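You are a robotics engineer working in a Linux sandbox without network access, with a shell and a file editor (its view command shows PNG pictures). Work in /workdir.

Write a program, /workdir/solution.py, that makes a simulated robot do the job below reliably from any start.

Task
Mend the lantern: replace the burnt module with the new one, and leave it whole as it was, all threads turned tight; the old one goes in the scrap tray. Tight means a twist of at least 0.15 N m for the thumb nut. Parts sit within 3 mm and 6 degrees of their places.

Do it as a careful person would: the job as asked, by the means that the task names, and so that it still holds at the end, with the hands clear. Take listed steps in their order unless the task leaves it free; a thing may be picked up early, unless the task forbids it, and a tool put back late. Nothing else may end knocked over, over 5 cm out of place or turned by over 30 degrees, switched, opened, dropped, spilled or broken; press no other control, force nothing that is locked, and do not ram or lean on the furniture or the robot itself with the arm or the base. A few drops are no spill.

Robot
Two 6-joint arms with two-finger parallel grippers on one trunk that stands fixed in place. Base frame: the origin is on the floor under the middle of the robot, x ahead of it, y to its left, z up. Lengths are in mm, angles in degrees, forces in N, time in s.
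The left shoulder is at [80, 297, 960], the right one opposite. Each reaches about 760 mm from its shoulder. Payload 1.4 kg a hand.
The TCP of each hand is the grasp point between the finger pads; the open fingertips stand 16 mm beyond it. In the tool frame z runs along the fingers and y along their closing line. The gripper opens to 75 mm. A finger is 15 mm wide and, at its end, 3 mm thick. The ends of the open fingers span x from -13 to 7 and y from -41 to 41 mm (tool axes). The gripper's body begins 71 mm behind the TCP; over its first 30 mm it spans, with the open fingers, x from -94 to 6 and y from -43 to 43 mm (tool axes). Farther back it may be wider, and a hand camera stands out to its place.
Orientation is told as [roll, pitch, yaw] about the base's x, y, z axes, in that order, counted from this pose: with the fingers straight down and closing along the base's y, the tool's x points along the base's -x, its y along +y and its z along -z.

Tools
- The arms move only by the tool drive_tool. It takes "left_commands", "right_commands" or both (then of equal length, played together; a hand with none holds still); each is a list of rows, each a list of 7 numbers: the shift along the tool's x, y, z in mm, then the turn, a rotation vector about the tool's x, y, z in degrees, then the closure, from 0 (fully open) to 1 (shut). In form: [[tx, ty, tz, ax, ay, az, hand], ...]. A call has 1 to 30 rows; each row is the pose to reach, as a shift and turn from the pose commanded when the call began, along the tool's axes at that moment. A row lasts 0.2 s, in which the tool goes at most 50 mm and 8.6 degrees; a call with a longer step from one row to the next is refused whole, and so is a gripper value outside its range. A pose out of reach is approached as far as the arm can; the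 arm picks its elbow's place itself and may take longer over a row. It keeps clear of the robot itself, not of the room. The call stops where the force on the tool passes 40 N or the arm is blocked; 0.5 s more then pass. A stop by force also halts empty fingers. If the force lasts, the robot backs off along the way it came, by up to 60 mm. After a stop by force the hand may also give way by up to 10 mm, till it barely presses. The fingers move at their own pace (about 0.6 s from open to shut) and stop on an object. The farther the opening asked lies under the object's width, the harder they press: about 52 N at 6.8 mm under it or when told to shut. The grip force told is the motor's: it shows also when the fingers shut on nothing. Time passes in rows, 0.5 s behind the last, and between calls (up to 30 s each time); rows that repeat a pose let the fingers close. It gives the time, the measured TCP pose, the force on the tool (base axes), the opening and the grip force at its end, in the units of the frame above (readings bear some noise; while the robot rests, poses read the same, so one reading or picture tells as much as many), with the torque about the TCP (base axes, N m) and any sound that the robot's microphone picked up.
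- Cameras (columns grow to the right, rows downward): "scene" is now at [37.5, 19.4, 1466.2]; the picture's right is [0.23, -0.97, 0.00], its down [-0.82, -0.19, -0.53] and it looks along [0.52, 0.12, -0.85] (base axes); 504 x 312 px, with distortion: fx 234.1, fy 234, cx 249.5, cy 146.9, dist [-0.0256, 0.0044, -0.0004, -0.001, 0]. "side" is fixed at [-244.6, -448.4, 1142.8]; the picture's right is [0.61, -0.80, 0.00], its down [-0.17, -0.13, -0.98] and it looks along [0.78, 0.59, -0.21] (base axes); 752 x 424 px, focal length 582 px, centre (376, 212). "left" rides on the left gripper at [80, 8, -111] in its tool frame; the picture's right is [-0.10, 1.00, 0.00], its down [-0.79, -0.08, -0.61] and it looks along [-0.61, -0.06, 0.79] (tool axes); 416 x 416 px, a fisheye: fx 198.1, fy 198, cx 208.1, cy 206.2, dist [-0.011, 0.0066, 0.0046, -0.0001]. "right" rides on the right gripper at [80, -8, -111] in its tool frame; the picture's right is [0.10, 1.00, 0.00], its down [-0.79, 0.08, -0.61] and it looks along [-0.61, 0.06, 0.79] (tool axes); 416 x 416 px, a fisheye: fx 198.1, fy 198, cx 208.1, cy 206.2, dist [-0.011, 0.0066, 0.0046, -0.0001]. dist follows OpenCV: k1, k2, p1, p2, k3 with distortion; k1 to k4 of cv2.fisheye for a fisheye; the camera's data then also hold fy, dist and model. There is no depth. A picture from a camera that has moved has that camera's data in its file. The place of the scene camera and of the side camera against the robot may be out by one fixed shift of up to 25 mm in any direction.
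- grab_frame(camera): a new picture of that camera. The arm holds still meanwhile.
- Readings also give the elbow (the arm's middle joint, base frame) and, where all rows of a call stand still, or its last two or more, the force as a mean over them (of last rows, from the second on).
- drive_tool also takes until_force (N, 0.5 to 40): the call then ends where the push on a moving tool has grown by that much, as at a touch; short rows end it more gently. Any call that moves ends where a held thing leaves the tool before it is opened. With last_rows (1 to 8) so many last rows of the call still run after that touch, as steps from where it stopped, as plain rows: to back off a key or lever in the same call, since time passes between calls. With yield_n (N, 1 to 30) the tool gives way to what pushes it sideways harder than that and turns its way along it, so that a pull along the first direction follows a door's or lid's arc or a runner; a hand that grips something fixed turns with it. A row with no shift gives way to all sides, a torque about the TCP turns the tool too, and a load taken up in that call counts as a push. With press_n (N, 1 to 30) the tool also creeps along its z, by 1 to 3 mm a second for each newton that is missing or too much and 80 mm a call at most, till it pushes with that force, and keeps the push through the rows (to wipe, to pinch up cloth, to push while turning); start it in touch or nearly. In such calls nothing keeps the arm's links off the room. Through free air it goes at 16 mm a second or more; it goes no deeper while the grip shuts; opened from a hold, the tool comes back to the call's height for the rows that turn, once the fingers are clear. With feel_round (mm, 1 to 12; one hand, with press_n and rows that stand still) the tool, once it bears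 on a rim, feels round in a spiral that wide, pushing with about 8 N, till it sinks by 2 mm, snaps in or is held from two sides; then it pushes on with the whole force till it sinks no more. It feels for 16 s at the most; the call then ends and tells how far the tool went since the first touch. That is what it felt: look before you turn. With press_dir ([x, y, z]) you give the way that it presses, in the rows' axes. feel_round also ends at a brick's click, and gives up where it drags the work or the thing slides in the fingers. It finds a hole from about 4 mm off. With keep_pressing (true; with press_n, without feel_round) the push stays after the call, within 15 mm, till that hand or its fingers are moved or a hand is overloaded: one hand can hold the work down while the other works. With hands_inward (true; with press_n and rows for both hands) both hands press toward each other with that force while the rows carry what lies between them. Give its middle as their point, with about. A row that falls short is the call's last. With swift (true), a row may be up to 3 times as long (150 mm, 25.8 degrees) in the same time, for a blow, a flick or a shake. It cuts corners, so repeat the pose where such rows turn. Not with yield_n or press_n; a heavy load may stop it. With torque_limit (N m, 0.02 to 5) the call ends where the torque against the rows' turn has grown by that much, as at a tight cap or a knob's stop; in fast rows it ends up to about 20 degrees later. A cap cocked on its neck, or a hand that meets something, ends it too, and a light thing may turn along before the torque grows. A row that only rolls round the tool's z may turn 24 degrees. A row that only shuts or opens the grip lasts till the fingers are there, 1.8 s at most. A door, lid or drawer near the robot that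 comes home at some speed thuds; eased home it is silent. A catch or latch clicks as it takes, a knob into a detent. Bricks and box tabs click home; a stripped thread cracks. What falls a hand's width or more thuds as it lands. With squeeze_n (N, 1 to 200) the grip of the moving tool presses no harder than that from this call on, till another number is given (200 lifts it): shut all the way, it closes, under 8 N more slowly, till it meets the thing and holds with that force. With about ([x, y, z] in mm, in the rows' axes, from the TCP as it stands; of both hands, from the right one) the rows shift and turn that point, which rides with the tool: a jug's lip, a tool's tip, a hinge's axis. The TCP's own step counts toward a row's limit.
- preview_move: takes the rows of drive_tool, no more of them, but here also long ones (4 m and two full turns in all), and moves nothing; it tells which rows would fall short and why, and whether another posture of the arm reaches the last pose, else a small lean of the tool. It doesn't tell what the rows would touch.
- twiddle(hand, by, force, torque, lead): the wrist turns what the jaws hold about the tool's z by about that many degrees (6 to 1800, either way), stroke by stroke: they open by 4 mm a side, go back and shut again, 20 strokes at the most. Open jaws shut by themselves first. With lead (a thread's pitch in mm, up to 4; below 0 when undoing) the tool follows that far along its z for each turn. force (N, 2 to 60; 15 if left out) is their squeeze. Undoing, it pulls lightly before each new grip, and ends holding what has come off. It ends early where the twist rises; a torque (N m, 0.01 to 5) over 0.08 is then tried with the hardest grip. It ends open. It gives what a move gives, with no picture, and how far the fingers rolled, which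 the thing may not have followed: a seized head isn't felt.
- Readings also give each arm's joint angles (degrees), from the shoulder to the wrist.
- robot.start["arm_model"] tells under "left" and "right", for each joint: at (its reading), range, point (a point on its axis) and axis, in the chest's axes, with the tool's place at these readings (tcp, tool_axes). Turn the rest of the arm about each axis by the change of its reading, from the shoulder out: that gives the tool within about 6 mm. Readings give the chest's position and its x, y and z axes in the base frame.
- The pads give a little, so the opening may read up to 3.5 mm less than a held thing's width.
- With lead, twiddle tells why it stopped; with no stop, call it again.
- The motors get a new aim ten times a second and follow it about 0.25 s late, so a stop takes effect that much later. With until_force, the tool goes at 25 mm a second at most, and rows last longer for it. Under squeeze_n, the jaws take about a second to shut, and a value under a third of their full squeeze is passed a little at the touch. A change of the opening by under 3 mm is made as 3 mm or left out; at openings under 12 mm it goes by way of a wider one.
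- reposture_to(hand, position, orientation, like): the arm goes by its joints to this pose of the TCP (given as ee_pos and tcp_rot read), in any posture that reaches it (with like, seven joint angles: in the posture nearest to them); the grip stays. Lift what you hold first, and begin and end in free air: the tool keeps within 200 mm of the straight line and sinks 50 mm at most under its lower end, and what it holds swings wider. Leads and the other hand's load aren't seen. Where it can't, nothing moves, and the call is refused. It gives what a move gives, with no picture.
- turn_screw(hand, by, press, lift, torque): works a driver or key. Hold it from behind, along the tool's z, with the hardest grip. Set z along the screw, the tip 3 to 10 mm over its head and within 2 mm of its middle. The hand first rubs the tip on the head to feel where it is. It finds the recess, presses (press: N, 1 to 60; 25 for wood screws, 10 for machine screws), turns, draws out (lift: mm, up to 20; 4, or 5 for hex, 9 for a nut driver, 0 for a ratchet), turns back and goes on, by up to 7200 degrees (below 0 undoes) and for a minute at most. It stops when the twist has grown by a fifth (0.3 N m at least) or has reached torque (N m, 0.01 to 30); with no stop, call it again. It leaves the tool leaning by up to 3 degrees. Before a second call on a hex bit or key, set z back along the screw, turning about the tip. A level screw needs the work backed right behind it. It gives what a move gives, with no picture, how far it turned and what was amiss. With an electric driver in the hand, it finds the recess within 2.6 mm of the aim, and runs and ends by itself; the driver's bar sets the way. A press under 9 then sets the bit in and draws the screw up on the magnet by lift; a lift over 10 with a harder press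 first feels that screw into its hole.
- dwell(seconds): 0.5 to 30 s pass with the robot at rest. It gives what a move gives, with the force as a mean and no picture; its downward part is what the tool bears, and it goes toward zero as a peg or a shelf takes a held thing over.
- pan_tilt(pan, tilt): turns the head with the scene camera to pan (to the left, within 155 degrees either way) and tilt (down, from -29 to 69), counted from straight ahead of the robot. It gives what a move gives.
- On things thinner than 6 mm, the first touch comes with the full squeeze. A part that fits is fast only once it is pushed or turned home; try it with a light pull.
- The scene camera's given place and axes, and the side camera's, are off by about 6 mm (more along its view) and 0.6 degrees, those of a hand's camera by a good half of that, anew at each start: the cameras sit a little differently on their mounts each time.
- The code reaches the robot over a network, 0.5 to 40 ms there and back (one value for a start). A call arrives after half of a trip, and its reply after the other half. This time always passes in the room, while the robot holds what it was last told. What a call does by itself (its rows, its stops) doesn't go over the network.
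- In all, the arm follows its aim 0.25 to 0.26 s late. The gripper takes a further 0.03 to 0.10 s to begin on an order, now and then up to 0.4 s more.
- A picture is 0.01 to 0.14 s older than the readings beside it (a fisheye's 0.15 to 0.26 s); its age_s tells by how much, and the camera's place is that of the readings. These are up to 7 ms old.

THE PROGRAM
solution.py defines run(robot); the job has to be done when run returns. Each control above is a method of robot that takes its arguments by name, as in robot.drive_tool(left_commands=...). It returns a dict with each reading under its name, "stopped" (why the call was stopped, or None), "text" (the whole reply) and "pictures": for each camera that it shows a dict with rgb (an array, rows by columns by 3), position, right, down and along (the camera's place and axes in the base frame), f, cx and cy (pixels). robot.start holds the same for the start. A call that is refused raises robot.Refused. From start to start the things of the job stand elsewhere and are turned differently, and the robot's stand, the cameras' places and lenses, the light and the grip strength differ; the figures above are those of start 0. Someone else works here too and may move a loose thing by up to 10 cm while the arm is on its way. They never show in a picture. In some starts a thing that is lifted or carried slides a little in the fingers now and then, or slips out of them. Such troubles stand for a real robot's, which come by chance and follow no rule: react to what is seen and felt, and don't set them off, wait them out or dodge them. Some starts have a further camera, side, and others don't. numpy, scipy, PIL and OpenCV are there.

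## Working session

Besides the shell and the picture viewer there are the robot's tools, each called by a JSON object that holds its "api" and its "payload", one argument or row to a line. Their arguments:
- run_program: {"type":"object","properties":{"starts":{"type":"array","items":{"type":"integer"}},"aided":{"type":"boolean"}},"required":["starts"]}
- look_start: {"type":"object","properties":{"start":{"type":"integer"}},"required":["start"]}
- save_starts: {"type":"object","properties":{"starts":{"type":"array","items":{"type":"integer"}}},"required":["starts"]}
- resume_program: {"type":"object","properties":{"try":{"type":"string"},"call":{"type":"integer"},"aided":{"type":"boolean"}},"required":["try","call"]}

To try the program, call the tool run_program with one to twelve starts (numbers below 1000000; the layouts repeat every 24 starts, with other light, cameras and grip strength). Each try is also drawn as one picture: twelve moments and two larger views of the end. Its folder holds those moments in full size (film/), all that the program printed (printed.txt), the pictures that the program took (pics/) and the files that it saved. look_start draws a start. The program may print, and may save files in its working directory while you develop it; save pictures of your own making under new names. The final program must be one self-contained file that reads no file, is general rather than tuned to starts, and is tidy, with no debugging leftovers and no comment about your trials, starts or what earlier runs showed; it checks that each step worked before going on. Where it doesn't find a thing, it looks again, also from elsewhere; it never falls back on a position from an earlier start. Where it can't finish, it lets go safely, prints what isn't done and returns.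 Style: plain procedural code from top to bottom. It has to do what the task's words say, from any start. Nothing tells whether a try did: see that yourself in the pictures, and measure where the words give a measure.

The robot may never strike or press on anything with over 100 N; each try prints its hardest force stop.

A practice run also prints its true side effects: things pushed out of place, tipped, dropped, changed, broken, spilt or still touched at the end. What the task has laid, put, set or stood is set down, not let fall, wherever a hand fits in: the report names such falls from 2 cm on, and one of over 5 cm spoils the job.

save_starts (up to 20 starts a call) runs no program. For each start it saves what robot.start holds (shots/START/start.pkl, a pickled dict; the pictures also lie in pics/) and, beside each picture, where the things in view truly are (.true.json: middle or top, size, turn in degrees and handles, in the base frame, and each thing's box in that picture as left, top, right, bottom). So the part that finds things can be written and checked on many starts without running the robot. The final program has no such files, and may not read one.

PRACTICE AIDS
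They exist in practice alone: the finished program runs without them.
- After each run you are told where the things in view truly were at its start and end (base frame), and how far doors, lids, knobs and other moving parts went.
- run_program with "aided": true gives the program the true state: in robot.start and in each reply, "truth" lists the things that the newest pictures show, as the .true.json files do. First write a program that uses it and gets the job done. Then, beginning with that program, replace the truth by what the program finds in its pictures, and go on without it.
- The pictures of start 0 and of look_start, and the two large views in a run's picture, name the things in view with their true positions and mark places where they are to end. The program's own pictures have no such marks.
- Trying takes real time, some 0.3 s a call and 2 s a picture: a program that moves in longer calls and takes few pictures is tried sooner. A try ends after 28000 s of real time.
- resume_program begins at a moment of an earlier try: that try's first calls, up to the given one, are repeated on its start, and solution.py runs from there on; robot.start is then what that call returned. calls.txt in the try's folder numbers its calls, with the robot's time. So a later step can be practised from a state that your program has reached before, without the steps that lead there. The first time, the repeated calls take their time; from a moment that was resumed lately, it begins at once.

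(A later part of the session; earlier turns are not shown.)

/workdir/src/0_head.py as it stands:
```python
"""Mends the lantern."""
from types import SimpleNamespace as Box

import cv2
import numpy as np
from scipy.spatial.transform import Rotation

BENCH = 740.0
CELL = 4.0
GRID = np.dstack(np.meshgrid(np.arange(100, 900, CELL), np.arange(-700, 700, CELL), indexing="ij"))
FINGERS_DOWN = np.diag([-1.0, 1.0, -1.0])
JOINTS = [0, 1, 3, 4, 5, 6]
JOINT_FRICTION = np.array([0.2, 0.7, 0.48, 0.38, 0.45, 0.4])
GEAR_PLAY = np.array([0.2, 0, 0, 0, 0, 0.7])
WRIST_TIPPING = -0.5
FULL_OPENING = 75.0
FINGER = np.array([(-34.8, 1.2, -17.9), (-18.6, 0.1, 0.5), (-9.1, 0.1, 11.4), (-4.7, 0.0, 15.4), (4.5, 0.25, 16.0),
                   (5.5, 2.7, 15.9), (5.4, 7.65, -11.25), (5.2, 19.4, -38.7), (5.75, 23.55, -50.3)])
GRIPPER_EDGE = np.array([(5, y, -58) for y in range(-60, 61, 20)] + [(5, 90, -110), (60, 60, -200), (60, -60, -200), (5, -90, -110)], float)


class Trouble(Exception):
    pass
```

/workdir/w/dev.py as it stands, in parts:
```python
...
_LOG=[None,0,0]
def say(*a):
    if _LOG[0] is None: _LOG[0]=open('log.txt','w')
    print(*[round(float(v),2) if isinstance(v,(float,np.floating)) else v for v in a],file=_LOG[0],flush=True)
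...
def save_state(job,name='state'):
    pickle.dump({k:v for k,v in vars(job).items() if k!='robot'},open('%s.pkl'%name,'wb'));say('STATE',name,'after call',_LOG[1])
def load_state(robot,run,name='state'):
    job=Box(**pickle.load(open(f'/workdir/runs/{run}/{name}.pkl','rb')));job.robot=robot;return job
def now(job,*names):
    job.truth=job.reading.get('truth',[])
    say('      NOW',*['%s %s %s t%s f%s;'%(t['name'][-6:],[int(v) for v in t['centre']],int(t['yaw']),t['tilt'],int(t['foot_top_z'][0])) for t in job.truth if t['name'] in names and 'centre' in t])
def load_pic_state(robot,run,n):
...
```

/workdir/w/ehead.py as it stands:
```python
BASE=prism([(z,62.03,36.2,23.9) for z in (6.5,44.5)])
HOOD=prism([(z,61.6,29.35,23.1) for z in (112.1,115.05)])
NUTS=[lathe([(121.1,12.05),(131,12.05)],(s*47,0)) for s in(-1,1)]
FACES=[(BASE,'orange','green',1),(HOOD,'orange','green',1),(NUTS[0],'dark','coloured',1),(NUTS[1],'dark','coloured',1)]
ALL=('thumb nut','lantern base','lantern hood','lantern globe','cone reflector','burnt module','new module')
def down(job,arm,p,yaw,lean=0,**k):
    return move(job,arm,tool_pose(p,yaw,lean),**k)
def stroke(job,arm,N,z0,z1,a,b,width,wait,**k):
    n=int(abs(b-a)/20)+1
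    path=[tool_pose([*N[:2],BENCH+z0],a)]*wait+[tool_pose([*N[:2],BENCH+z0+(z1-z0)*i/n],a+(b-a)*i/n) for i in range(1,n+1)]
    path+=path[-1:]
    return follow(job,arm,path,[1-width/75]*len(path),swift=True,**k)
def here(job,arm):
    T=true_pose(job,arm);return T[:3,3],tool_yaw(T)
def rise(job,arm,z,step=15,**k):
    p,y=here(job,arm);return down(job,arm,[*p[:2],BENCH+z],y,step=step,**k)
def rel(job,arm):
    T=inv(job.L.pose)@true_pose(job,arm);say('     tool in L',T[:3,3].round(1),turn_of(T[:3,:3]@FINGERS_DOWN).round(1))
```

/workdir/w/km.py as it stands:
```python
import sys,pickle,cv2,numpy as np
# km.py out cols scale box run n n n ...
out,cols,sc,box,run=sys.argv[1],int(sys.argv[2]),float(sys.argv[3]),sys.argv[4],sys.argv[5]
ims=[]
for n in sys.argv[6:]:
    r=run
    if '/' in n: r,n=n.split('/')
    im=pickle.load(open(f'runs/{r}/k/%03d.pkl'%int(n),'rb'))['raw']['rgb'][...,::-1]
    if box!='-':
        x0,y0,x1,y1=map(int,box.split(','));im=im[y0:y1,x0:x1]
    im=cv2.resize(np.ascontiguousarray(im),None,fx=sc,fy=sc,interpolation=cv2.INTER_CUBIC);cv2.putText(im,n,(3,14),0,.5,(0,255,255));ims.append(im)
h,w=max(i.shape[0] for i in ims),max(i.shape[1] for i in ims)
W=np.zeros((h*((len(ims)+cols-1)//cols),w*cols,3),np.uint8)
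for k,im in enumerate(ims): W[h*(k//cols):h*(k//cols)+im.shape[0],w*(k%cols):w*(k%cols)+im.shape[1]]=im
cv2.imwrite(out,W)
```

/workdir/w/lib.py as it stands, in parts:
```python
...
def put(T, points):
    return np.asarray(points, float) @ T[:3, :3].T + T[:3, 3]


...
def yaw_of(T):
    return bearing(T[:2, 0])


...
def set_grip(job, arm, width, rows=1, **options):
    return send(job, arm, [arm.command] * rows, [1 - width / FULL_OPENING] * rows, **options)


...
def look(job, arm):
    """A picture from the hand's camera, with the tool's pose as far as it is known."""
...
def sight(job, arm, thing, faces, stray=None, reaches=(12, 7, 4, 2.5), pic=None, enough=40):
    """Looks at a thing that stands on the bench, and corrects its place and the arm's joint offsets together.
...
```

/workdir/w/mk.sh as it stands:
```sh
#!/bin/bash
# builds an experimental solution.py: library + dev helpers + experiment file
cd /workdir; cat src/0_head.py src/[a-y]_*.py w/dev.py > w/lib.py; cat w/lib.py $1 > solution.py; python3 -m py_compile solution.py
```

View /workdir/w/a.png

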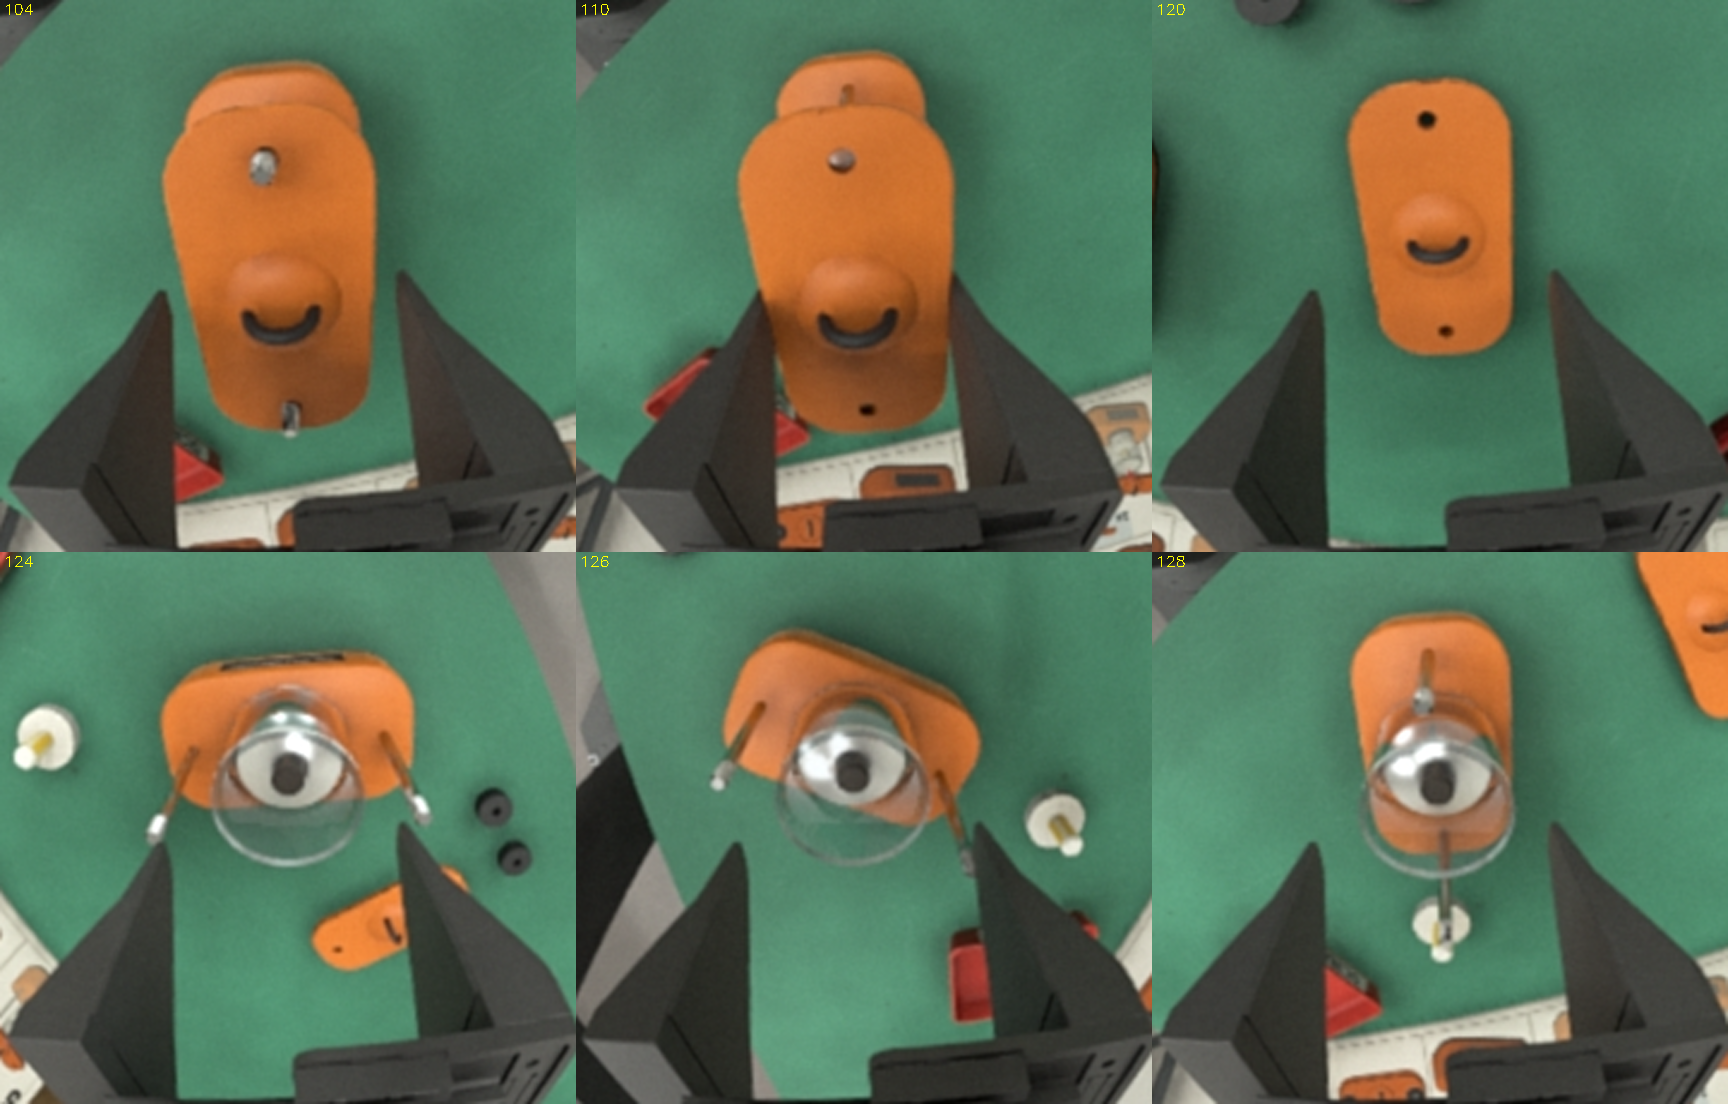

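```bash
cd /workdir; python3 - <<'E'
s=open('w/dev.py').read()
s=s.replace("""say('      NOW',*['%s %s %s t%s f%s;'%(t['name'][-6:],[int(v) for v in t['centre']],""","""say('      NOW',*['%s %s %s t%s f%s;'%(t['name'][-6:],','.join(str(int(v)) for v in t['centre']),""")
open('w/dev.py','w').write(s)
E
cat w/ehead.py > w/e7.py; cat >> w/e7.py <<'E'
def park(job,arm,spot,z,width,name,yaw=0):
    down(job,arm,[*spot,740+190],yaw)
    down(job,arm,[*spot,740+z+15],yaw);look(job,arm)
    down(job,arm,[*spot,740+z-2],yaw,step=5,learn=False);now(job,name)
    set_grip(job,arm,width,3);look(job,arm);now(job,name)
    rise(job,arm,z+50);look(job,arm);rise(job,arm,175,step=35)
def run(robot):
    job=load_state(robot,'012_start0','hood');arm=job.arm;L=job.L;_LOG[1]=128
    y=yaw_of(L.pose)
    down(job,arm,put(L.pose,[0,0,100]),y,step=10);sight(job,arm,L,FACES[:1]);rel(job,arm)
    set_grip(job,arm,53,3);look(job,arm);now(job,'lantern globe','lantern base')
    rise(job,arm,115,step=4);look(job,arm);now(job,'lantern globe','lantern base')
    rise(job,arm,190,step=15);look(job,arm);now(job,'lantern globe','lantern base')
    park(job,arm,(400,90),54,75,'lantern globe',-20)
    save_state(job,'globe')
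    down(job,arm,put(L.pose,[0,0,150]),y+80);sight(job,arm,L,FACES[:1],(3,3))
    down(job,arm,put(L.pose,[0,0,150]),y);sight(job,arm,L,FACES[:1]);y=yaw_of(L.pose)
    down(job,arm,put(L.pose,[0,0,110]),y,step=15);sight(job,arm,L,FACES[:1]);rel(job,arm)
    down(job,arm,put(L.pose,[0,0,160]),y,step=25)
    down(job,arm,put(L.pose,[0,0,160]),y+70)
    down(job,arm,put(L.pose,[0,0,150]),y+70,lean=30);look(job,arm)
    down(job,arm,put(L.pose,[-15,-40,100]),y+70,lean=35);look(job,arm)
    down(job,arm,put(L.pose,[0,0,160]),y+70)
    save_state(job,'view')
    job.robot.grab_frame(camera='side')
E
bash w/mk.sh w/e7.py
```

```text
(no output)
```

{"api": "resume_program", "payload": {
  "try": "runs/012_start0",
  "call": 128,
  "aided": true
}}

```text
start 0: the program ran to its end; ended at 263 s after 31 calls; force stops 0; side effects: none; picture: runs/013_start0/film.png
truly, at the start (base frame, mm): lantern base middle [429.0, 232.0, 804.0], turned -31.0 degrees; new module middle [556.0, 151.0, 760.0], turned 125.0 degrees; cone reflector middle [429.0, 232.0, 811.0], turned -31.0 degrees; lantern globe middle [429.0, 232.0, 818.0], turned -31.0 degrees; lantern hood middle [429.0, 232.0, 860.0], turned -31.0 degrees; thumb nut middle [389.0, 256.0, 863.0], turned -31.0 degrees; thumb nut middle [469.0, 207.0, 863.0], turned -31.0 degrees; burnt module middle [429.0, 232.0, 812.0], turned -31.0 degrees; scrap tray top [544.0, 12.0, 744.0], turned -176.0 degrees; scrap tray middle [544.0, 12.0, 753.0], turned -176.0 degrees
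truly, at the end (base frame, mm): lantern base middle [430.0, 236.0, 804.0], turned -33.0 degrees; new module middle [556.0, 151.0, 760.0], turned 125.0 degrees; cone reflector middle [431.0, 237.0, 811.0], turned -34.0 degrees; lantern globe middle [408.0, 92.0, 772.0], turned -19.0 degrees; lantern hood middle [454.0, 399.0, 756.0], turned 0.0 degrees; thumb nut middle [352.0, 351.0, 747.0], turned 97.0 degrees; thumb nut middle [353.0, 398.0, 747.0], turned 113.0 degrees; burnt module middle [431.0, 236.0, 812.0], turned -33.0 degrees; scrap tray top [544.0, 12.0, 744.0], turned -176.0 degrees; scrap tray middle [544.0, 12.0, 753.0], turned -176.0 degrees; leaflet middle [779.0, 130.0, 873.0], turned -105.0 degrees; wide reflector middle [525.0, 610.0, 751.0], turned -90.0 degrees; round lens middle [435.0, 620.0, 745.0], turned -90.0 degrees; torch bezel middle [615.0, 590.0, 750.0], turned -90.0 degrees
```

```bash
cd /workdir; cut -c1-150 runs/013_start0/log.txt; ls runs/013_start0/k
```

```text
  . 129 t 232.6 6 l [424.3 233.2 840.5] -30.3 F [0.1, 0.5, 0.7] [-0.02, 0.02, 0.03] o 75.0 0.1 
  SEE 130 L rms 0.23 sup 104 / 138 dq [-0.13  0.02 -0.02 -0.11 -0.04 -0.14] dW [0.81 0.18 0.62] -> [425.7 232.8] -29.8
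     tool in L [ -1.1   0.6 100.4] [-0.1  0.  -0.5]
  . 131 t 234.0 3 l [424.6 233.6 839.4] -30.4 F [-0.7, 1.0, 2.3] [-0.03, 0.02, 0.02] o 56.0 20.0 
      NOW n base 431,232,804 -30 t0 f740;  globe 430,233,818 -29 t0 f786;
  . 133 t 235.5 5 l [424.9 232.6 855.8] -30.2 F [2.1, -0.7, -2.0] [0.01, -0.02, -0.03] o 56.0 19.9 
      NOW n base 431,232,804 -30 t0 f740;  globe 430,231,833 -28 t0 f801;
  . 135 t 237.3 6 l [424.3 232.7 929.1] -30.2 F [-0.3, 1.7, -1.6] [-0.04, -0.01, -0.02] o 56.0 20.4 
      NOW n base 431,232,804 -30 t0 f740;  globe 430,231,907 -28 t0 f875;
  . 137 t 239.1 6 l [398.2  88.1 928.5] -20.4 F [-4.7, 2.8, -1.8] [-0.08, 0.0, -0.03] o 56.0 20.6 
  . 138 t 240.6 5 l [399.   89.5 807.6] -19.8 F [0.1, -0.3, 0.4] [-0.03, 0.08, -0.03] o 56.0 20.2 
  . 140 t 242.1 5 l [400.2  90.  794.7] -19.9 F [-0.1, -0.2, 3.7] [-0.03, 0.03, 0.03] o 56.0 19.7 
      NOW  globe 408,92,773 -19 t1 f740;
  . 141 t 243.4 3 l [400.4  89.9 794.6] -20.1 F [0.8, -0.7, 2.2] [0.01, 0.05, 0.0] o 75.0 0.1 
      NOW  globe 408,92,772 -19 t0 f740;
  . 143 t 245.0 5 l [400.3  90.8 843.9] -20.0 F [-0.4, -0.8, -1.3] [-0.02, -0.09, 0.03] o 75.0 0.2 
  . 145 t 246.4 4 l [399.8  90.5 915.5] -20.1 F [-0.8, 0.1, -2.0] [-0.01, -0.02, -0.03] o 75.0 0.1 
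STATE globe after call 145
  . 146 t 249.3 12 l [425.3 232.9 889.9] 49.7 F [2.6, 0.2, -1.2] [0.03, 0.02, -0.06] o 75.0 0.1 
  SEE 147 L rms 0.3 sup 81 / 117 dq [-0.14  0.05 -0.08  0.2  -0.03  0.05] dW [-0.02 -1.2  -0.97] -> [425.1 231.8] -30.7
  . 148 t 252.5 13 l [425.9 232.5 889.4] -30.4 F [4.4, 0.9, -0.8] [0.04, 0.02, 0.01] o 75.0 0.1 
  SEE 149 L rms 0.19 sup 110 / 114 dq [ 0.25 -0.07  0.08 -0.21 -0.02 -0.29] dW [0.97 0.33 0.53] -> [426.1 231.6] -30.2
  . 150 t 253.9 4 l [426.3 231.7 849.6] -30.2 F [0.5, -0.7, 1.2] [0.04, 0.04, -0.03] o 75.0 0.0 
  SEE 151 L rms 0.23 sup 128 / 133 dq [ 0.1   0.   -0.04  0.    0.08  0.33] dW [ 0.23  0.33 -0.31] -> [426.4 231.8] -30.5
     tool in L [  0.2  -0.7 109.7] [0.2 0.2 0.5]
  . 152 t 255.2 4 l [426.4 231.9 901.7] -30.0 F [-1.1, -0.5, -1.7] [0.03, -0.02, 0.02] o 75.0 0.1 
  . 153 t 258.2 12 l [425.6 230.9 899.9] 39.6 F [3.2, -0.8, -0.6] [0.0, 0.03, -0.02] o 75.0 0.0 
  . 154 t 259.9 6 l [426.4 230.8 891.1] 40.0 F [5.1, -0.7, -0.4] [-0.03, 0.09, 0.03] o 75.0 0.1 
  . 156 t 261.1 3 l [394.5 203.6 840.4] 39.6 F [-1.6, -0.1, 1.7] [-0.01, 0.09, -0.01] o 75.0 0.2 
  . 158 t 262.8 6 l [426.3 232.  900.4] 40.1 F [-4.6, 0.4, -1.4] [0.02, -0.06, 0.02] o 75.0 0.0 
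STATE view after call 158
130.pkl
132.pkl
134.pkl
136.pkl
139.pkl
142.pkl
144.pkl
147.pkl
149.pkl
151.pkl
155.pkl
157.pkl
```

```bash
cd /workdir; python3 w/km.py w/a.png 3 2.4 90,70,330,300 013_start0 130 136 144 151 155 157
```

```text
(no output)
```

View /workdir/w/a.png

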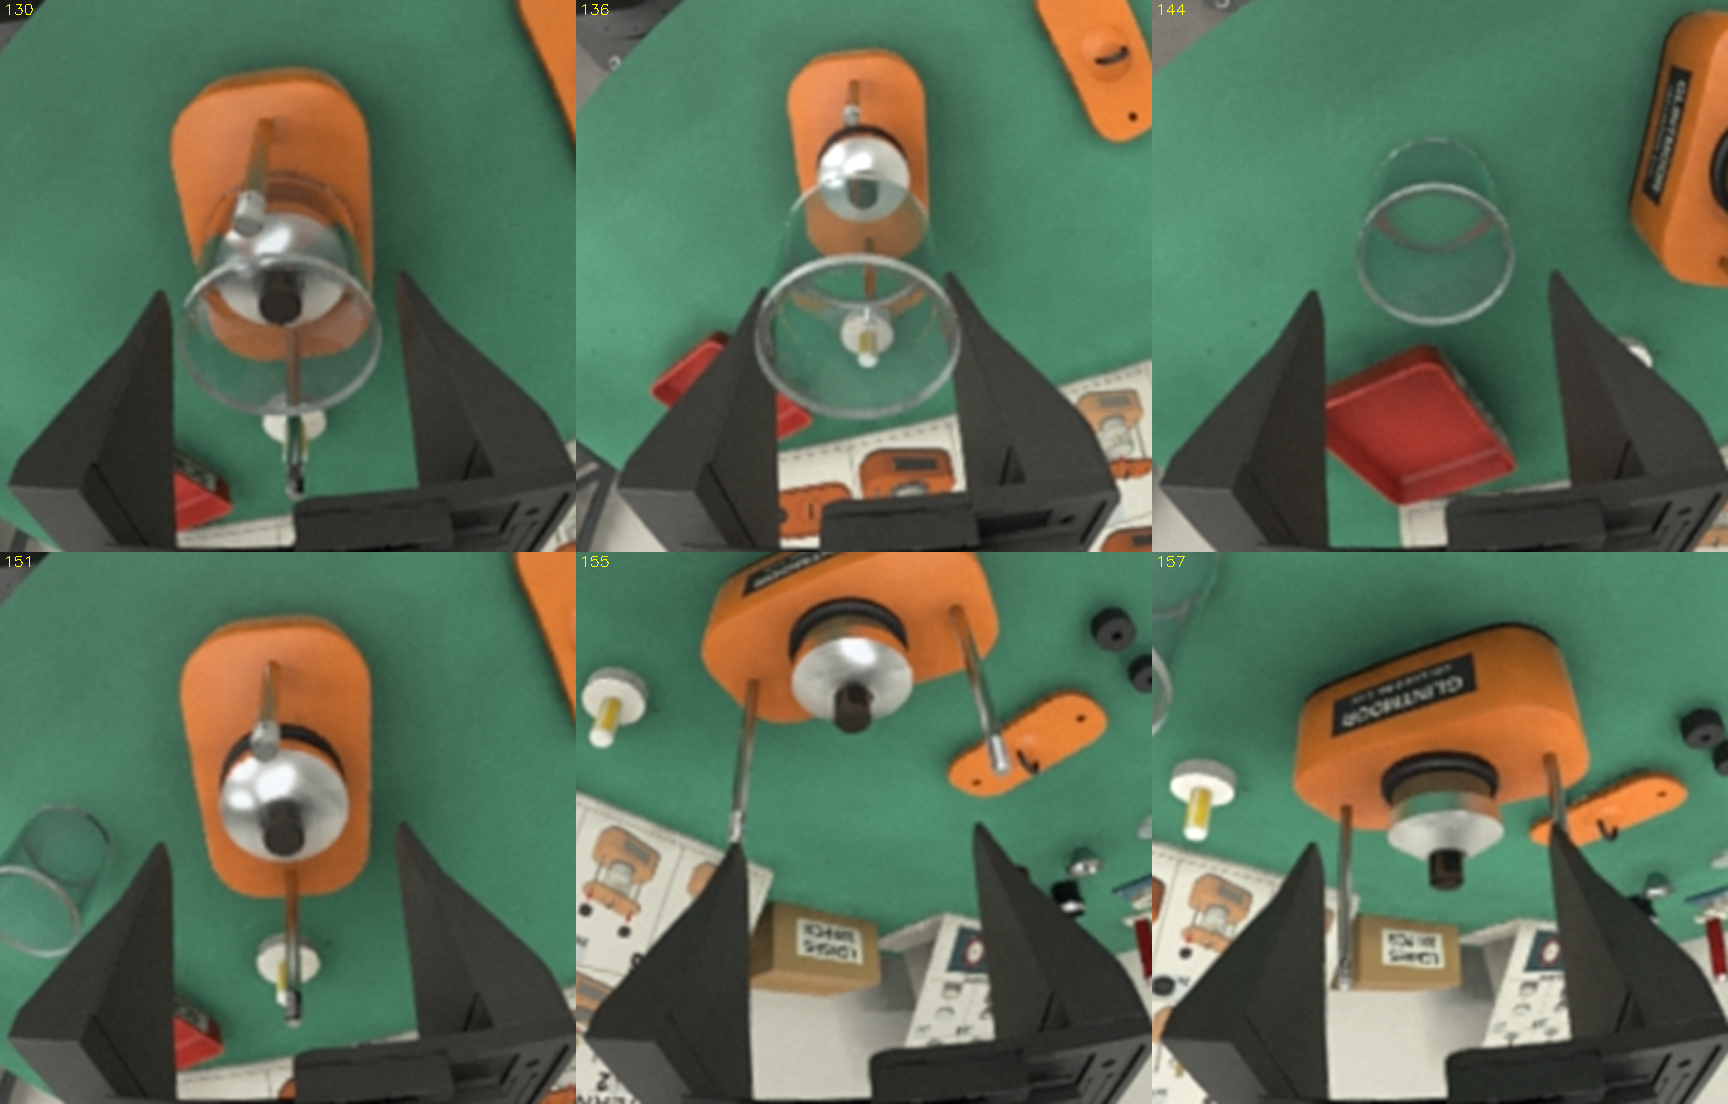

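```bash
cd /workdir; cat >> w/ehead.py <<'E'
def park(job,arm,spot,z,width,name,yaw=0):
    down(job,arm,[*spot,740+190],yaw)
    down(job,arm,[*spot,740+z+15],yaw);look(job,arm)
    down(job,arm,[*spot,740+z-2],yaw,step=5,learn=False);now(job,name)
    set_grip(job,arm,width,3);look(job,arm);now(job,name)
    rise(job,arm,z+50);look(job,arm);rise(job,arm,175,step=35)
E
cat w/ehead.py > w/e8.py; cat >> w/e8.py <<'E'
def run(robot):
    job=load_state(robot,'013_start0','globe');arm=job.arm;L=job.L;_LOG[1]=145
    y=yaw_of(L.pose)
    down(job,arm,put(L.pose,[0,0,150]),y);sight(job,arm,L,FACES[:1],(3,3));y=yaw_of(L.pose)
    down(job,arm,put(L.pose,[0,0,75]),y,step=15,width=62);sight(job,arm,L,FACES[:1]);rel(job,arm)
    N=('cone reflector','lantern base','burnt module')
    set_grip(job,arm,40,3);look(job,arm);now(job,*N)
    rise(job,arm,85,step=3);look(job,arm);now(job,*N)
    rise(job,arm,115,step=6);look(job,arm);now(job,*N)
    rise(job,arm,180,step=20);look(job,arm);now(job,*N)
    park(job,arm,(340,150),12+2,62,'cone reflector',-20)
    save_state(job,'refl')
    down(job,arm,put(L.pose,[0,0,160]),y+85,width=75);sight(job,arm,L,FACES[:1],(3,3))
    down(job,arm,put(L.pose,[0,-30,160]),y+85,lean=25);look(job,arm)
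    down(job,arm,put(L.pose,[0,0,160]),y);sight(job,arm,L,FACES[:1]);y=yaw_of(L.pose)
    down(job,arm,put(L.pose,[0,0,85]),y,step=15,width=40);sight(job,arm,L,FACES[:1]);rel(job,arm)
    save_state(job,'overmod')
    set_grip(job,arm,6,3);look(job,arm);now(job,*N)
    for z in (88,92,100,130):
        rise(job,arm,z,step=3 if z<110 else 10,learn=False);look(job,arm);now(job,*N)
    save_state(job,'mod')
E
bash w/mk.sh w/e8.py
```

```text
(no output)
```

{"api": "resume_program", "payload": {
  "try": "runs/013_start0",
  "call": 145,
  "aided": true
}}

```text
start 0: the program ran to its end; ended at 282 s after 39 calls; force stops 0; side effects: ln burnt is still touched; picture: runs/014_start0/film.png
truly, at the start (base frame, mm): lantern base middle [429.0, 232.0, 804.0], turned -31.0 degrees; new module middle [556.0, 151.0, 760.0], turned 125.0 degrees; cone reflector middle [429.0, 232.0, 811.0], turned -31.0 degrees; lantern globe middle [429.0, 232.0, 818.0], turned -31.0 degrees; lantern hood middle [429.0, 232.0, 860.0], turned -31.0 degrees; thumb nut middle [389.0, 256.0, 863.0], turned -31.0 degrees; thumb nut middle [469.0, 207.0, 863.0], turned -31.0 degrees; burnt module middle [429.0, 232.0, 812.0], turned -31.0 degrees; scrap tray top [544.0, 12.0, 744.0], turned -176.0 degrees; scrap tray middle [544.0, 12.0, 753.0], turned -176.0 degrees
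truly, at the end (base frame, mm): lantern base middle [431.0, 232.0, 804.0], turned -30.0 degrees; new module middle [556.0, 151.0, 760.0], turned 125.0 degrees; cone reflector middle [348.0, 157.0, 748.0], turned -21.0 degrees; lantern globe middle [411.0, 89.0, 772.0], turned -17.0 degrees; lantern hood middle [454.0, 399.0, 756.0], turned 0.0 degrees; thumb nut middle [352.0, 351.0, 747.0], turned 97.0 degrees; thumb nut middle [353.0, 398.0, 747.0], turned 113.0 degrees; burnt module middle [428.0, 233.0, 859.0], turned -28.0 degrees; scrap tray top [544.0, 12.0, 744.0], turned -176.0 degrees; scrap tray middle [544.0, 12.0, 753.0], turned -176.0 degrees; leaflet middle [779.0, 130.0, 873.0], turned -105.0 degrees; round lens middle [435.0, 620.0, 745.0], turned -90.0 degrees; wide reflector middle [525.0, 610.0, 751.0], turned -90.0 degrees; torch bezel middle [615.0, 590.0, 750.0], turned -90.0 degrees
```

```bash
cd /workdir; cut -c1-150 runs/014_start0/log.txt; ls runs/014_start0/k | tr '\n' ' '
```

```text
  . 146 t 248.1 6 l [426.1 233.4 889.2] -29.7 F [0.9, -0.6, -0.7] [0.03, -0.04, 0.02] o 75.0 0.0 
  SEE 147 L rms 0.16 sup 110 / 114 dq [-0.1   0.01  0.02 -0.03  0.03 -0.04] dW [ 0.46 -1.14  0.34] -> [425.5 231.6] -29.4
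  . 148 t 249.9 6 l [425.4 232.1 814.7] -29.4 F [-3.3, 0.7, 1.4] [0.02, 0.01, -0.02] o 62.1 0.0 
  SEE 149 L rms 0.19 sup 123 / 155 dq [ 0.45 -0.03 -0.04 -0.1   0.34  0.17] dW [ 0.71  0.98 -0.71] -> [426.6 232.1] -30.1
     tool in L [ 0.4 -2.3 75.1] [0.5 0.1 0.4]
  . 150 t 251.3 3 l [426.4 230.2 814.4] -29.8 F [2.1, 0.2, 3.2] [0.06, 0.04, 0.01] o 43.2 25.3 
      NOW n base 431,232,804 -30 t0 f740; lector 430,231,811 -29 t0 f803; module 430,232,812 -30 t0 f792;
  . 152 t 252.8 5 l [427.3 229.7 825.7] -29.7 F [-0.1, -0.3, -1.9] [0.03, -0.04, 0.05] o 43.2 25.1 
      NOW n base 431,232,804 -30 t0 f740; lector 431,232,822 -30 t1 f813; module 431,232,812 -30 t0 f792;
  . 154 t 254.6 6 l [427.8 229.8 855.5] -29.7 F [0.1, -0.6, -2.2] [0.05, -0.04, 0.0] o 43.2 24.9 
      NOW n base 431,232,804 -30 t0 f740; lector 432,232,852 -30 t1 f843; module 431,232,812 -30 t0 f792;
  . 156 t 256.1 5 l [427.5 229.8 919.9] -29.7 F [1.0, -0.4, -1.9] [0.02, -0.01, 0.0] o 43.2 25.3 
      NOW n base 431,232,804 -30 t0 f740; lector 432,232,916 -30 t1 f908; module 431,232,812 -30 t0 f792;
  . 158 t 257.7 5 l [339.8 149.6 931.4] -20.3 F [2.3, -0.8, 0.7] [-0.01, 0.05, -0.03] o 43.2 24.8 
  . 159 t 259.4 6 l [341.  149.1 773.8] -19.7 F [0.2, 0.0, 6.1] [-0.26, -0.28, -0.03] o 43.2 25.5 
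  . 161 t 261.2 6 l [342.1 149.6 772.1] -20.0 F [-2.3, 2.7, 17.1] [-0.84, -0.69, 0.08] o 43.2 26.1 
      NOW lector 347,151,771 -21 t1 f762;
  . 162 t 262.5 3 l [342.6 150.2 770.2] -20.2 F [-1.4, 3.9, 15.2] [-0.84, -0.57, 0.07] o 61.9 0.1 
      NOW lector 348,157,748 -21 t0 f740;
  . 164 t 263.8 4 l [344.  148.2 805.5] -20.3 F [0.9, -0.3, -0.8] [-0.04, 0.01, -0.07] o 62.2 0.0 
  . 166 t 265.4 5 l [344.  148.9 914. ] -20.3 F [-0.2, -0.4, -1.1] [-0.03, 0.0, -0.02] o 62.2 0.1 
STATE refl after call 166
  . 167 t 268.3 12 l [428.9 230.3 898.7] 55.3 F [-3.2, -0.2, -0.9] [0.05, 0.0, -0.05] o 75.0 0.0 
  SEE 168 L rms 0.31 sup 93 / 113 dq [-0.15 -0.08 -0.16  0.19 -0.06  0.06] dW [ 0.46 -1.03 -0.88] -> [426.5 231. ] -31.0
  . 169 t 269.9 5 l [409.8 205.1 899.2] 55.7 F [3.0, -1.3, -0.7] [-0.03, 0.05, -0.05] o 75.0 0.1 
  . 171 t 273.3 14 l [425.2 232.4 900. ] -29.3 F [-3.6, 1.3, -0.2] [-0.01, -0.02, 0.04] o 75.0 0.0 
  SEE 172 L rms 0.2 sup 106 / 110 dq [ 0.35  0.03  0.03 -0.22 -0.04 -0.44] dW [0.48 0.11 0.33] -> [427.  230.8] -30.7
  . 173 t 275.0 6 l [426.3 230.5 825.9] -30.8 F [0.1, -0.3, 1.2] [0.03, 0.03, 0.02] o 40.0 0.1 
  SEE 174 L rms 0.19 sup 110 / 148 dq [-0.4   0.19  0.06 -0.02 -0.47 -0.38] dW [ 0.07 -0.66  0.21] -> [426.7 230.2] -30.5
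     tool in L [-1.6  1.2 84.4] [-0.5  0.5 -0.3]
STATE overmod after call 174
  . 175 t 276.4 3 l [425.1 231.7 821.8] -30.6 F [0.1, -0.2, 2.0] [0.1, 0.03, 0.01] o 12.8 34.9 
      NOW n base 431,232,804 -30 t0 f740; lector 348,157,748 -21 t0 f740; module 431,233,812 -30 t1 f792;
  . 177 t 277.8 4 l [424.7 233.5 824.8] -30.8 F [3.4, 0.3, -1.6] [-0.06, 0.01, -0.01] o 12.8 34.9 
      NOW n base 431,232,804 -30 t0 f740; lector 348,157,748 -21 t0 f740; module 430,232,815 -29 t1 f794;
  . 179 t 279.1 4 l [424.4 233.6 829.2] -30.8 F [-0.3, -0.2, -0.9] [-0.02, -0.04, -0.02] o 12.8 34.9 
      NOW n base 431,232,804 -30 t0 f740; lector 348,157,748 -21 t0 f740; module 430,232,819 -28 t1 f799;
  . 181 t 280.7 5 l [423.2 233.6 836.9] -30.7 F [0.9, 0.6, -2.2] [-0.06, -0.03, -0.02] o 12.8 35.5 
      NOW n base 431,232,804 -30 t0 f740; lector 348,157,748 -21 t0 f740; module 428,232,827 -28 t1 f807;
  . 183 t 282.2 5 l [423.  233.7 869.6] -30.7 F [1.6, 0.5, -2.0] [-0.05, 0.01, -0.04] o 12.8 35.8 
      NOW n base 431,232,804 -30 t0 f740; lector 348,157,748 -21 t0 f740; module 428,233,859 -28 t0 f839;
STATE mod after call 184
147.pkl 149.pkl 151.pkl 153.pkl 155.pkl 157.pkl 160.pkl 163.pkl 165.pkl 168.pkl 170.pkl 172.pkl 174.pkl 176.pkl 178.pkl 180.pkl 182.pkl 184.pkl 
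```

```bash
cd /workdir; python3 w/km.py w/a.png 3 2.4 90,70,330,300 014_start0 155 168 170 174 184 165
```

```text
(no output)
```

View /workdir/w/a.png

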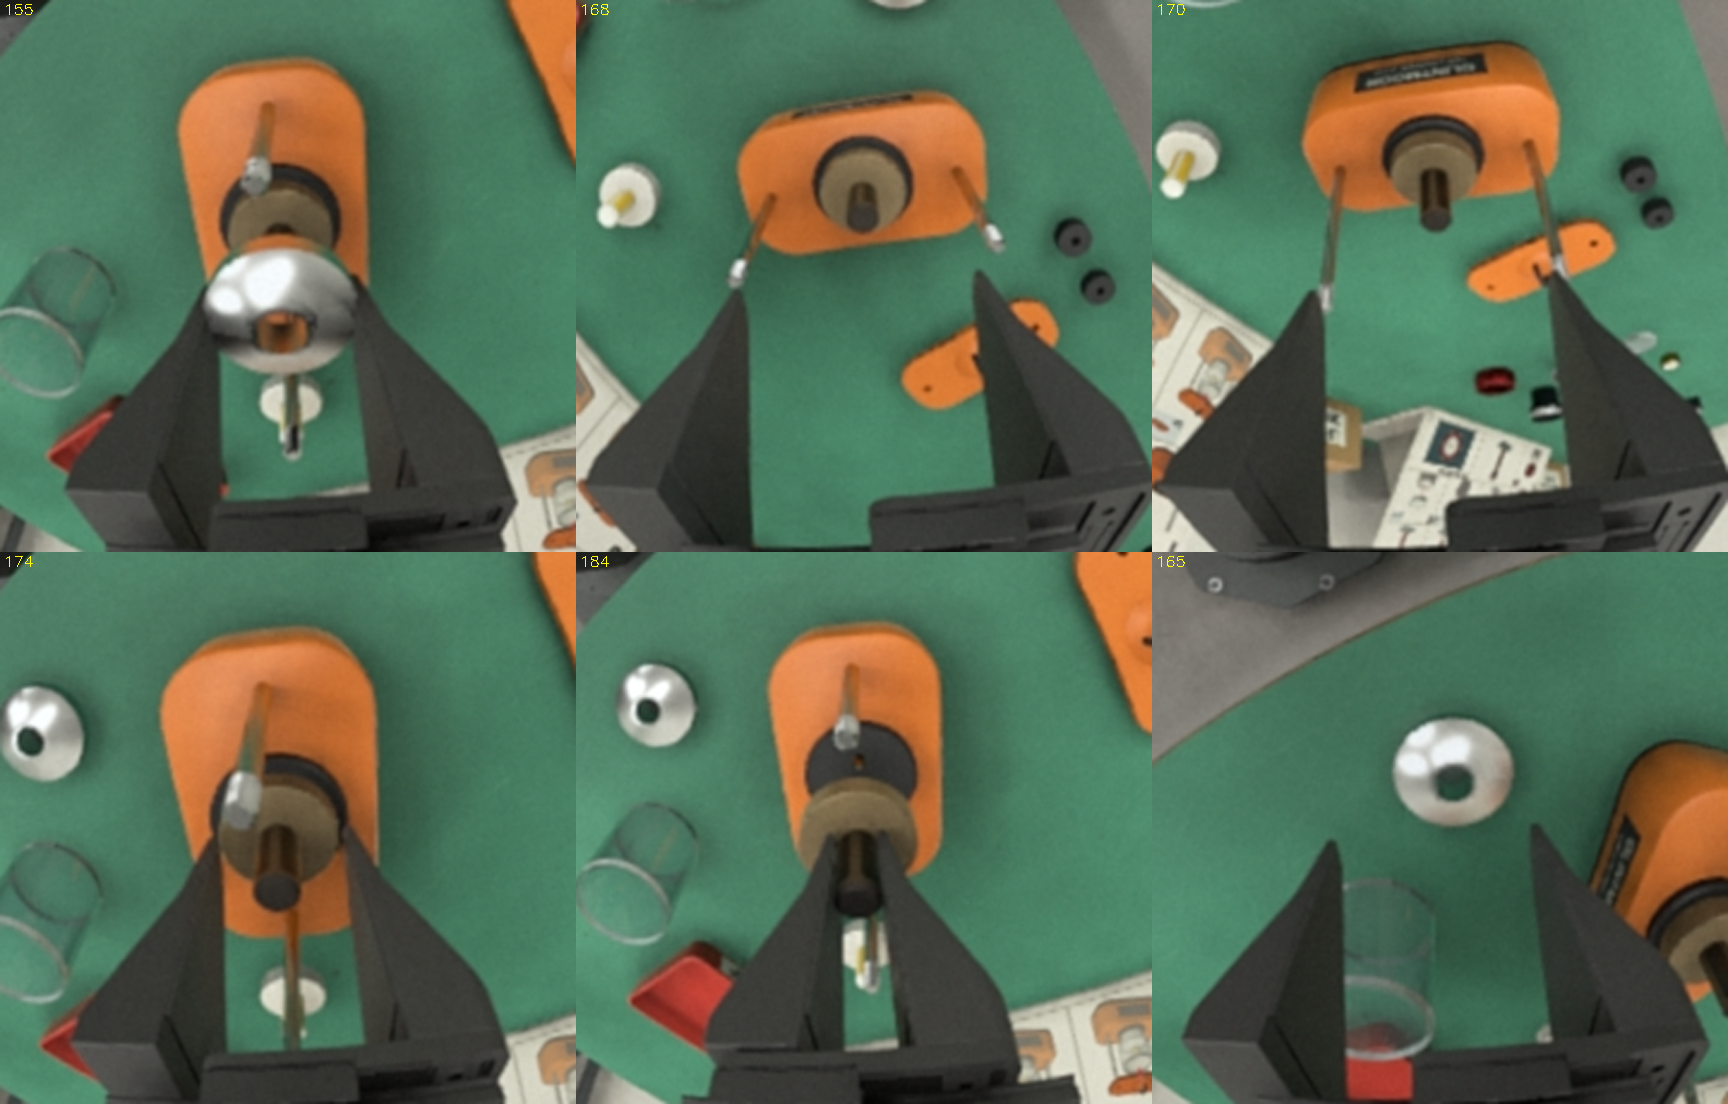

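```bash
cd /workdir; cat w/ehead.py > w/e9.py; cat >> w/e9.py <<'E'
def run(robot):
    job=load_state(robot,'014_start0','mod');arm=job.arm;L=job.L;_LOG[1]=184
    y=yaw_of(L.pose)
    rise(job,arm,185,step=20);look(job,arm)
    park(job,arm,(350,480),31,40,'burnt module',30)
    down(job,arm,put(L.pose,[0,0,160]),y,width=75);sight(job,arm,L,FACES[:1],(3,3));y=yaw_of(L.pose)
    down(job,arm,put(L.pose,[0,0,85]),y,step=15,width=60);sight(job,arm,L,FACES[:1])
    down(job,arm,put(L.pose,[0,0,160]),y,step=25)
    down(job,arm,put(L.pose,[0,0,160]),y+90,width=50);sight(job,arm,L,FACES[:1])
    down(job,arm,put(L.pose,[0,0,85]),y+90,step=15);sight(job,arm,L,FACES[:1])
    down(job,arm,put(L.pose,[0,0,85]),y+90,lean=30);look(job,arm)
    down(job,arm,put(L.pose,[0,0,175]),y+90,step=25)
    down(job,arm,[556,151,915],-15,lean=20,width=75);look(job,arm)
    down(job,arm,[556,151,830],-15,lean=15);look(job,arm)
    down(job,arm,[556,151,915],-15,lean=20);now(job,*ALL)
    save_state(job,'seat')
E
bash w/mk.sh w/e9.py
```

```text
(no output)
```

{"api": "resume_program", "payload": {
  "try": "runs/014_start0",
  "call": 184,
  "aided": true
}}

```text
start 0: the program ran to its end; ended at 314 s after 28 calls; force stops 0; side effects: none; picture: runs/015_start0/film.png
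truly, at the start (base frame, mm): lantern base middle [429.0, 232.0, 804.0], turned -31.0 degrees; new module middle [556.0, 151.0, 760.0], turned 125.0 degrees; cone reflector middle [429.0, 232.0, 811.0], turned -31.0 degrees; lantern globe middle [429.0, 232.0, 818.0], turned -31.0 degrees; lantern hood middle [429.0, 232.0, 860.0], turned -31.0 degrees; thumb nut middle [389.0, 256.0, 863.0], turned -31.0 degrees; thumb nut middle [469.0, 207.0, 863.0], turned -31.0 degrees; burnt module middle [429.0, 232.0, 812.0], turned -31.0 degrees; scrap tray top [544.0, 12.0, 744.0], turned -176.0 degrees; scrap tray middle [544.0, 12.0, 753.0], turned -176.0 degrees
truly, at the end (base frame, mm): lantern base middle [431.0, 232.0, 804.0], turned -30.0 degrees; new module middle [477.0, 106.0, 760.0], turned 135.0 degrees; cone reflector middle [348.0, 157.0, 748.0], turned -21.0 degrees; lantern globe middle [411.0, 89.0, 772.0], turned -17.0 degrees; lantern hood middle [454.0, 399.0, 756.0], turned 0.0 degrees; thumb nut middle [352.0, 351.0, 747.0], turned 97.0 degrees; thumb nut middle [353.0, 398.0, 747.0], turned 113.0 degrees; burnt module middle [352.0, 480.0, 760.0], turned 32.0 degrees; scrap tray top [544.0, 12.0, 744.0], turned -176.0 degrees; scrap tray middle [544.0, 12.0, 753.0], turned -176.0 degrees; leaflet middle [779.0, 130.0, 873.0], turned -105.0 degrees
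```

```bash
cd /workdir; cut -c1-150 runs/015_start0/log.txt; ls runs/015_start0/k | tr '\n' ' '; python3 w/km.py w/a.png 4 2.4 110,70,300,300 015_start0 $(ls runs/015_start0/k | sed 's/.pkl//' | tail -8)
```

```text
  . 185 t 283.6 4 l [422.  233.8 923.8] -30.6 F [0.0, 0.2, -2.3] [0.01, -0.06, 0.01] o 12.8 35.1 
  . 187 t 286.1 10 l [347.8 481.1 929.5] 30.2 F [-5.0, -2.7, -2.0] [0.03, -0.04, -0.02] o 12.8 35.4 
  . 188 t 287.9 6 l [349.5 479.3 785.5] 29.7 F [-0.2, -0.1, 2.4] [0.01, 0.03, -0.01] o 12.8 35.7 
  . 190 t 289.4 5 l [349.8 479.4 770.6] 30.0 F [0.0, -0.9, 3.0] [0.02, 0.04, -0.04] o 12.8 35.4 
      NOW module 352,480,760 32 t1 f740;
  . 191 t 290.7 3 l [349.6 478.8 770.1] 30.1 F [-0.6, 0.2, 1.6] [-0.02, 0.08, -0.02] o 39.8 0.0 
      NOW module 352,480,760 32 t0 f740;
  . 193 t 292.3 5 l [350.3 479.1 820.6] 30.3 F [0.2, 0.8, -2.2] [0.02, -0.04, -0.04] o 39.8 0.1 
  . 195 t 293.6 4 l [350.4 478.6 915.7] 30.3 F [0.3, 0.4, -0.8] [-0.02, -0.02, 0.0] o 39.8 0.1 
  . 196 t 296.4 11 l [427.8 229.9 900.1] -30.5 F [-3.2, 0.5, 0.0] [-0.01, -0.03, 0.04] o 74.9 0.1 
  SEE 197 L rms 0.13 sup 106 / 110 dq [ 0.13 -0.11 -0.05 -0.02 -0.    0.02] dW [-0.13  1.19  0.22] -> [427.2 231.3] -30.2
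  . 198 t 298.3 7 l [427.3 230.5 825.9] -30.5 F [2.3, -1.4, 0.9] [-0.02, 0.01, 0.03] o 59.8 0.1 
  SEE 199 L rms 0.15 sup 116 / 147 dq [-0.34  0.12 -0.01  0.11 -0.35  0.04] dW [ 0.11 -0.73  0.32] -> [426.9 230.7] -29.9
  . 200 t 299.7 4 l [425.9 231.3 899.5] -30.3 F [0.2, 0.8, -1.7] [-0.05, -0.04, -0.04] o 59.8 0.1 
  . 201 t 303.0 14 l [427.7 230.6 899.9] 59.8 F [3.1, -0.5, 0.3] [-0.03, 0.06, -0.07] o 49.8 0.1 
  SEE 202 L rms 0.32 sup 93 / 113 dq [-0.29 -0.05 -0.08  0.07 -0.07  0.29] dW [ 0.25 -0.01 -0.12] -> [427.1 230.5] -30.0
  . 203 t 305.0 7 l [427.7 230.8 828.3] 59.7 F [0.6, -0.8, 4.5] [-0.01, -0.03, 0.03] o 49.4 0.0 
  SEE 204 L rms 0.18 sup 98 / 151 dq [ 0.25  0.09 -0.11  0.16  0.18 -0.03] dW [-0.16  0.23  0.02] -> [427.1 230.8] -30.0
  . 205 t 306.7 6 l [427.2 229.9 824.7] 59.8 F [3.5, -1.3, 0.2] [-0.01, 0.05, -0.05] o 49.8 0.1 
  . 207 t 308.5 6 l [426.1 231.7 913.9] 59.6 F [-1.6, 0.5, -0.7] [0.0, -0.02, 0.02] o 49.8 0.0 
  . 208 t 311.4 12 l [556.2 150.3 914.8] -15.1 F [-5.1, 1.7, -1.7] [0.02, 0.01, 0.01] o 74.9 0.1 
  . 210 t 312.8 4 l [553.3 150.2 827.5] -15.2 F [-3.1, 0.5, 1.0] [0.04, -0.03, 0.07] o 74.9 0.1 
  . 212 t 314.1 4 l [556.5 151.3 915.2] -14.9 F [0.3, 0.7, -0.5] [-0.08, -0.08, 0.0] o 74.9 0.0 
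      NOW n base 431,232,804 -30 t0 f740; module 477,106,760 135 t0 f740; lector 348,157,748 -21 t0 f740;  globe 411,89,772 -17 t0 f740; n hood 454,39
STATE seat after call 212
186.pkl 189.pkl 192.pkl 194.pkl 197.pkl 199.pkl 202.pkl 204.pkl 206.pkl 209.pkl 211.pkl 
```

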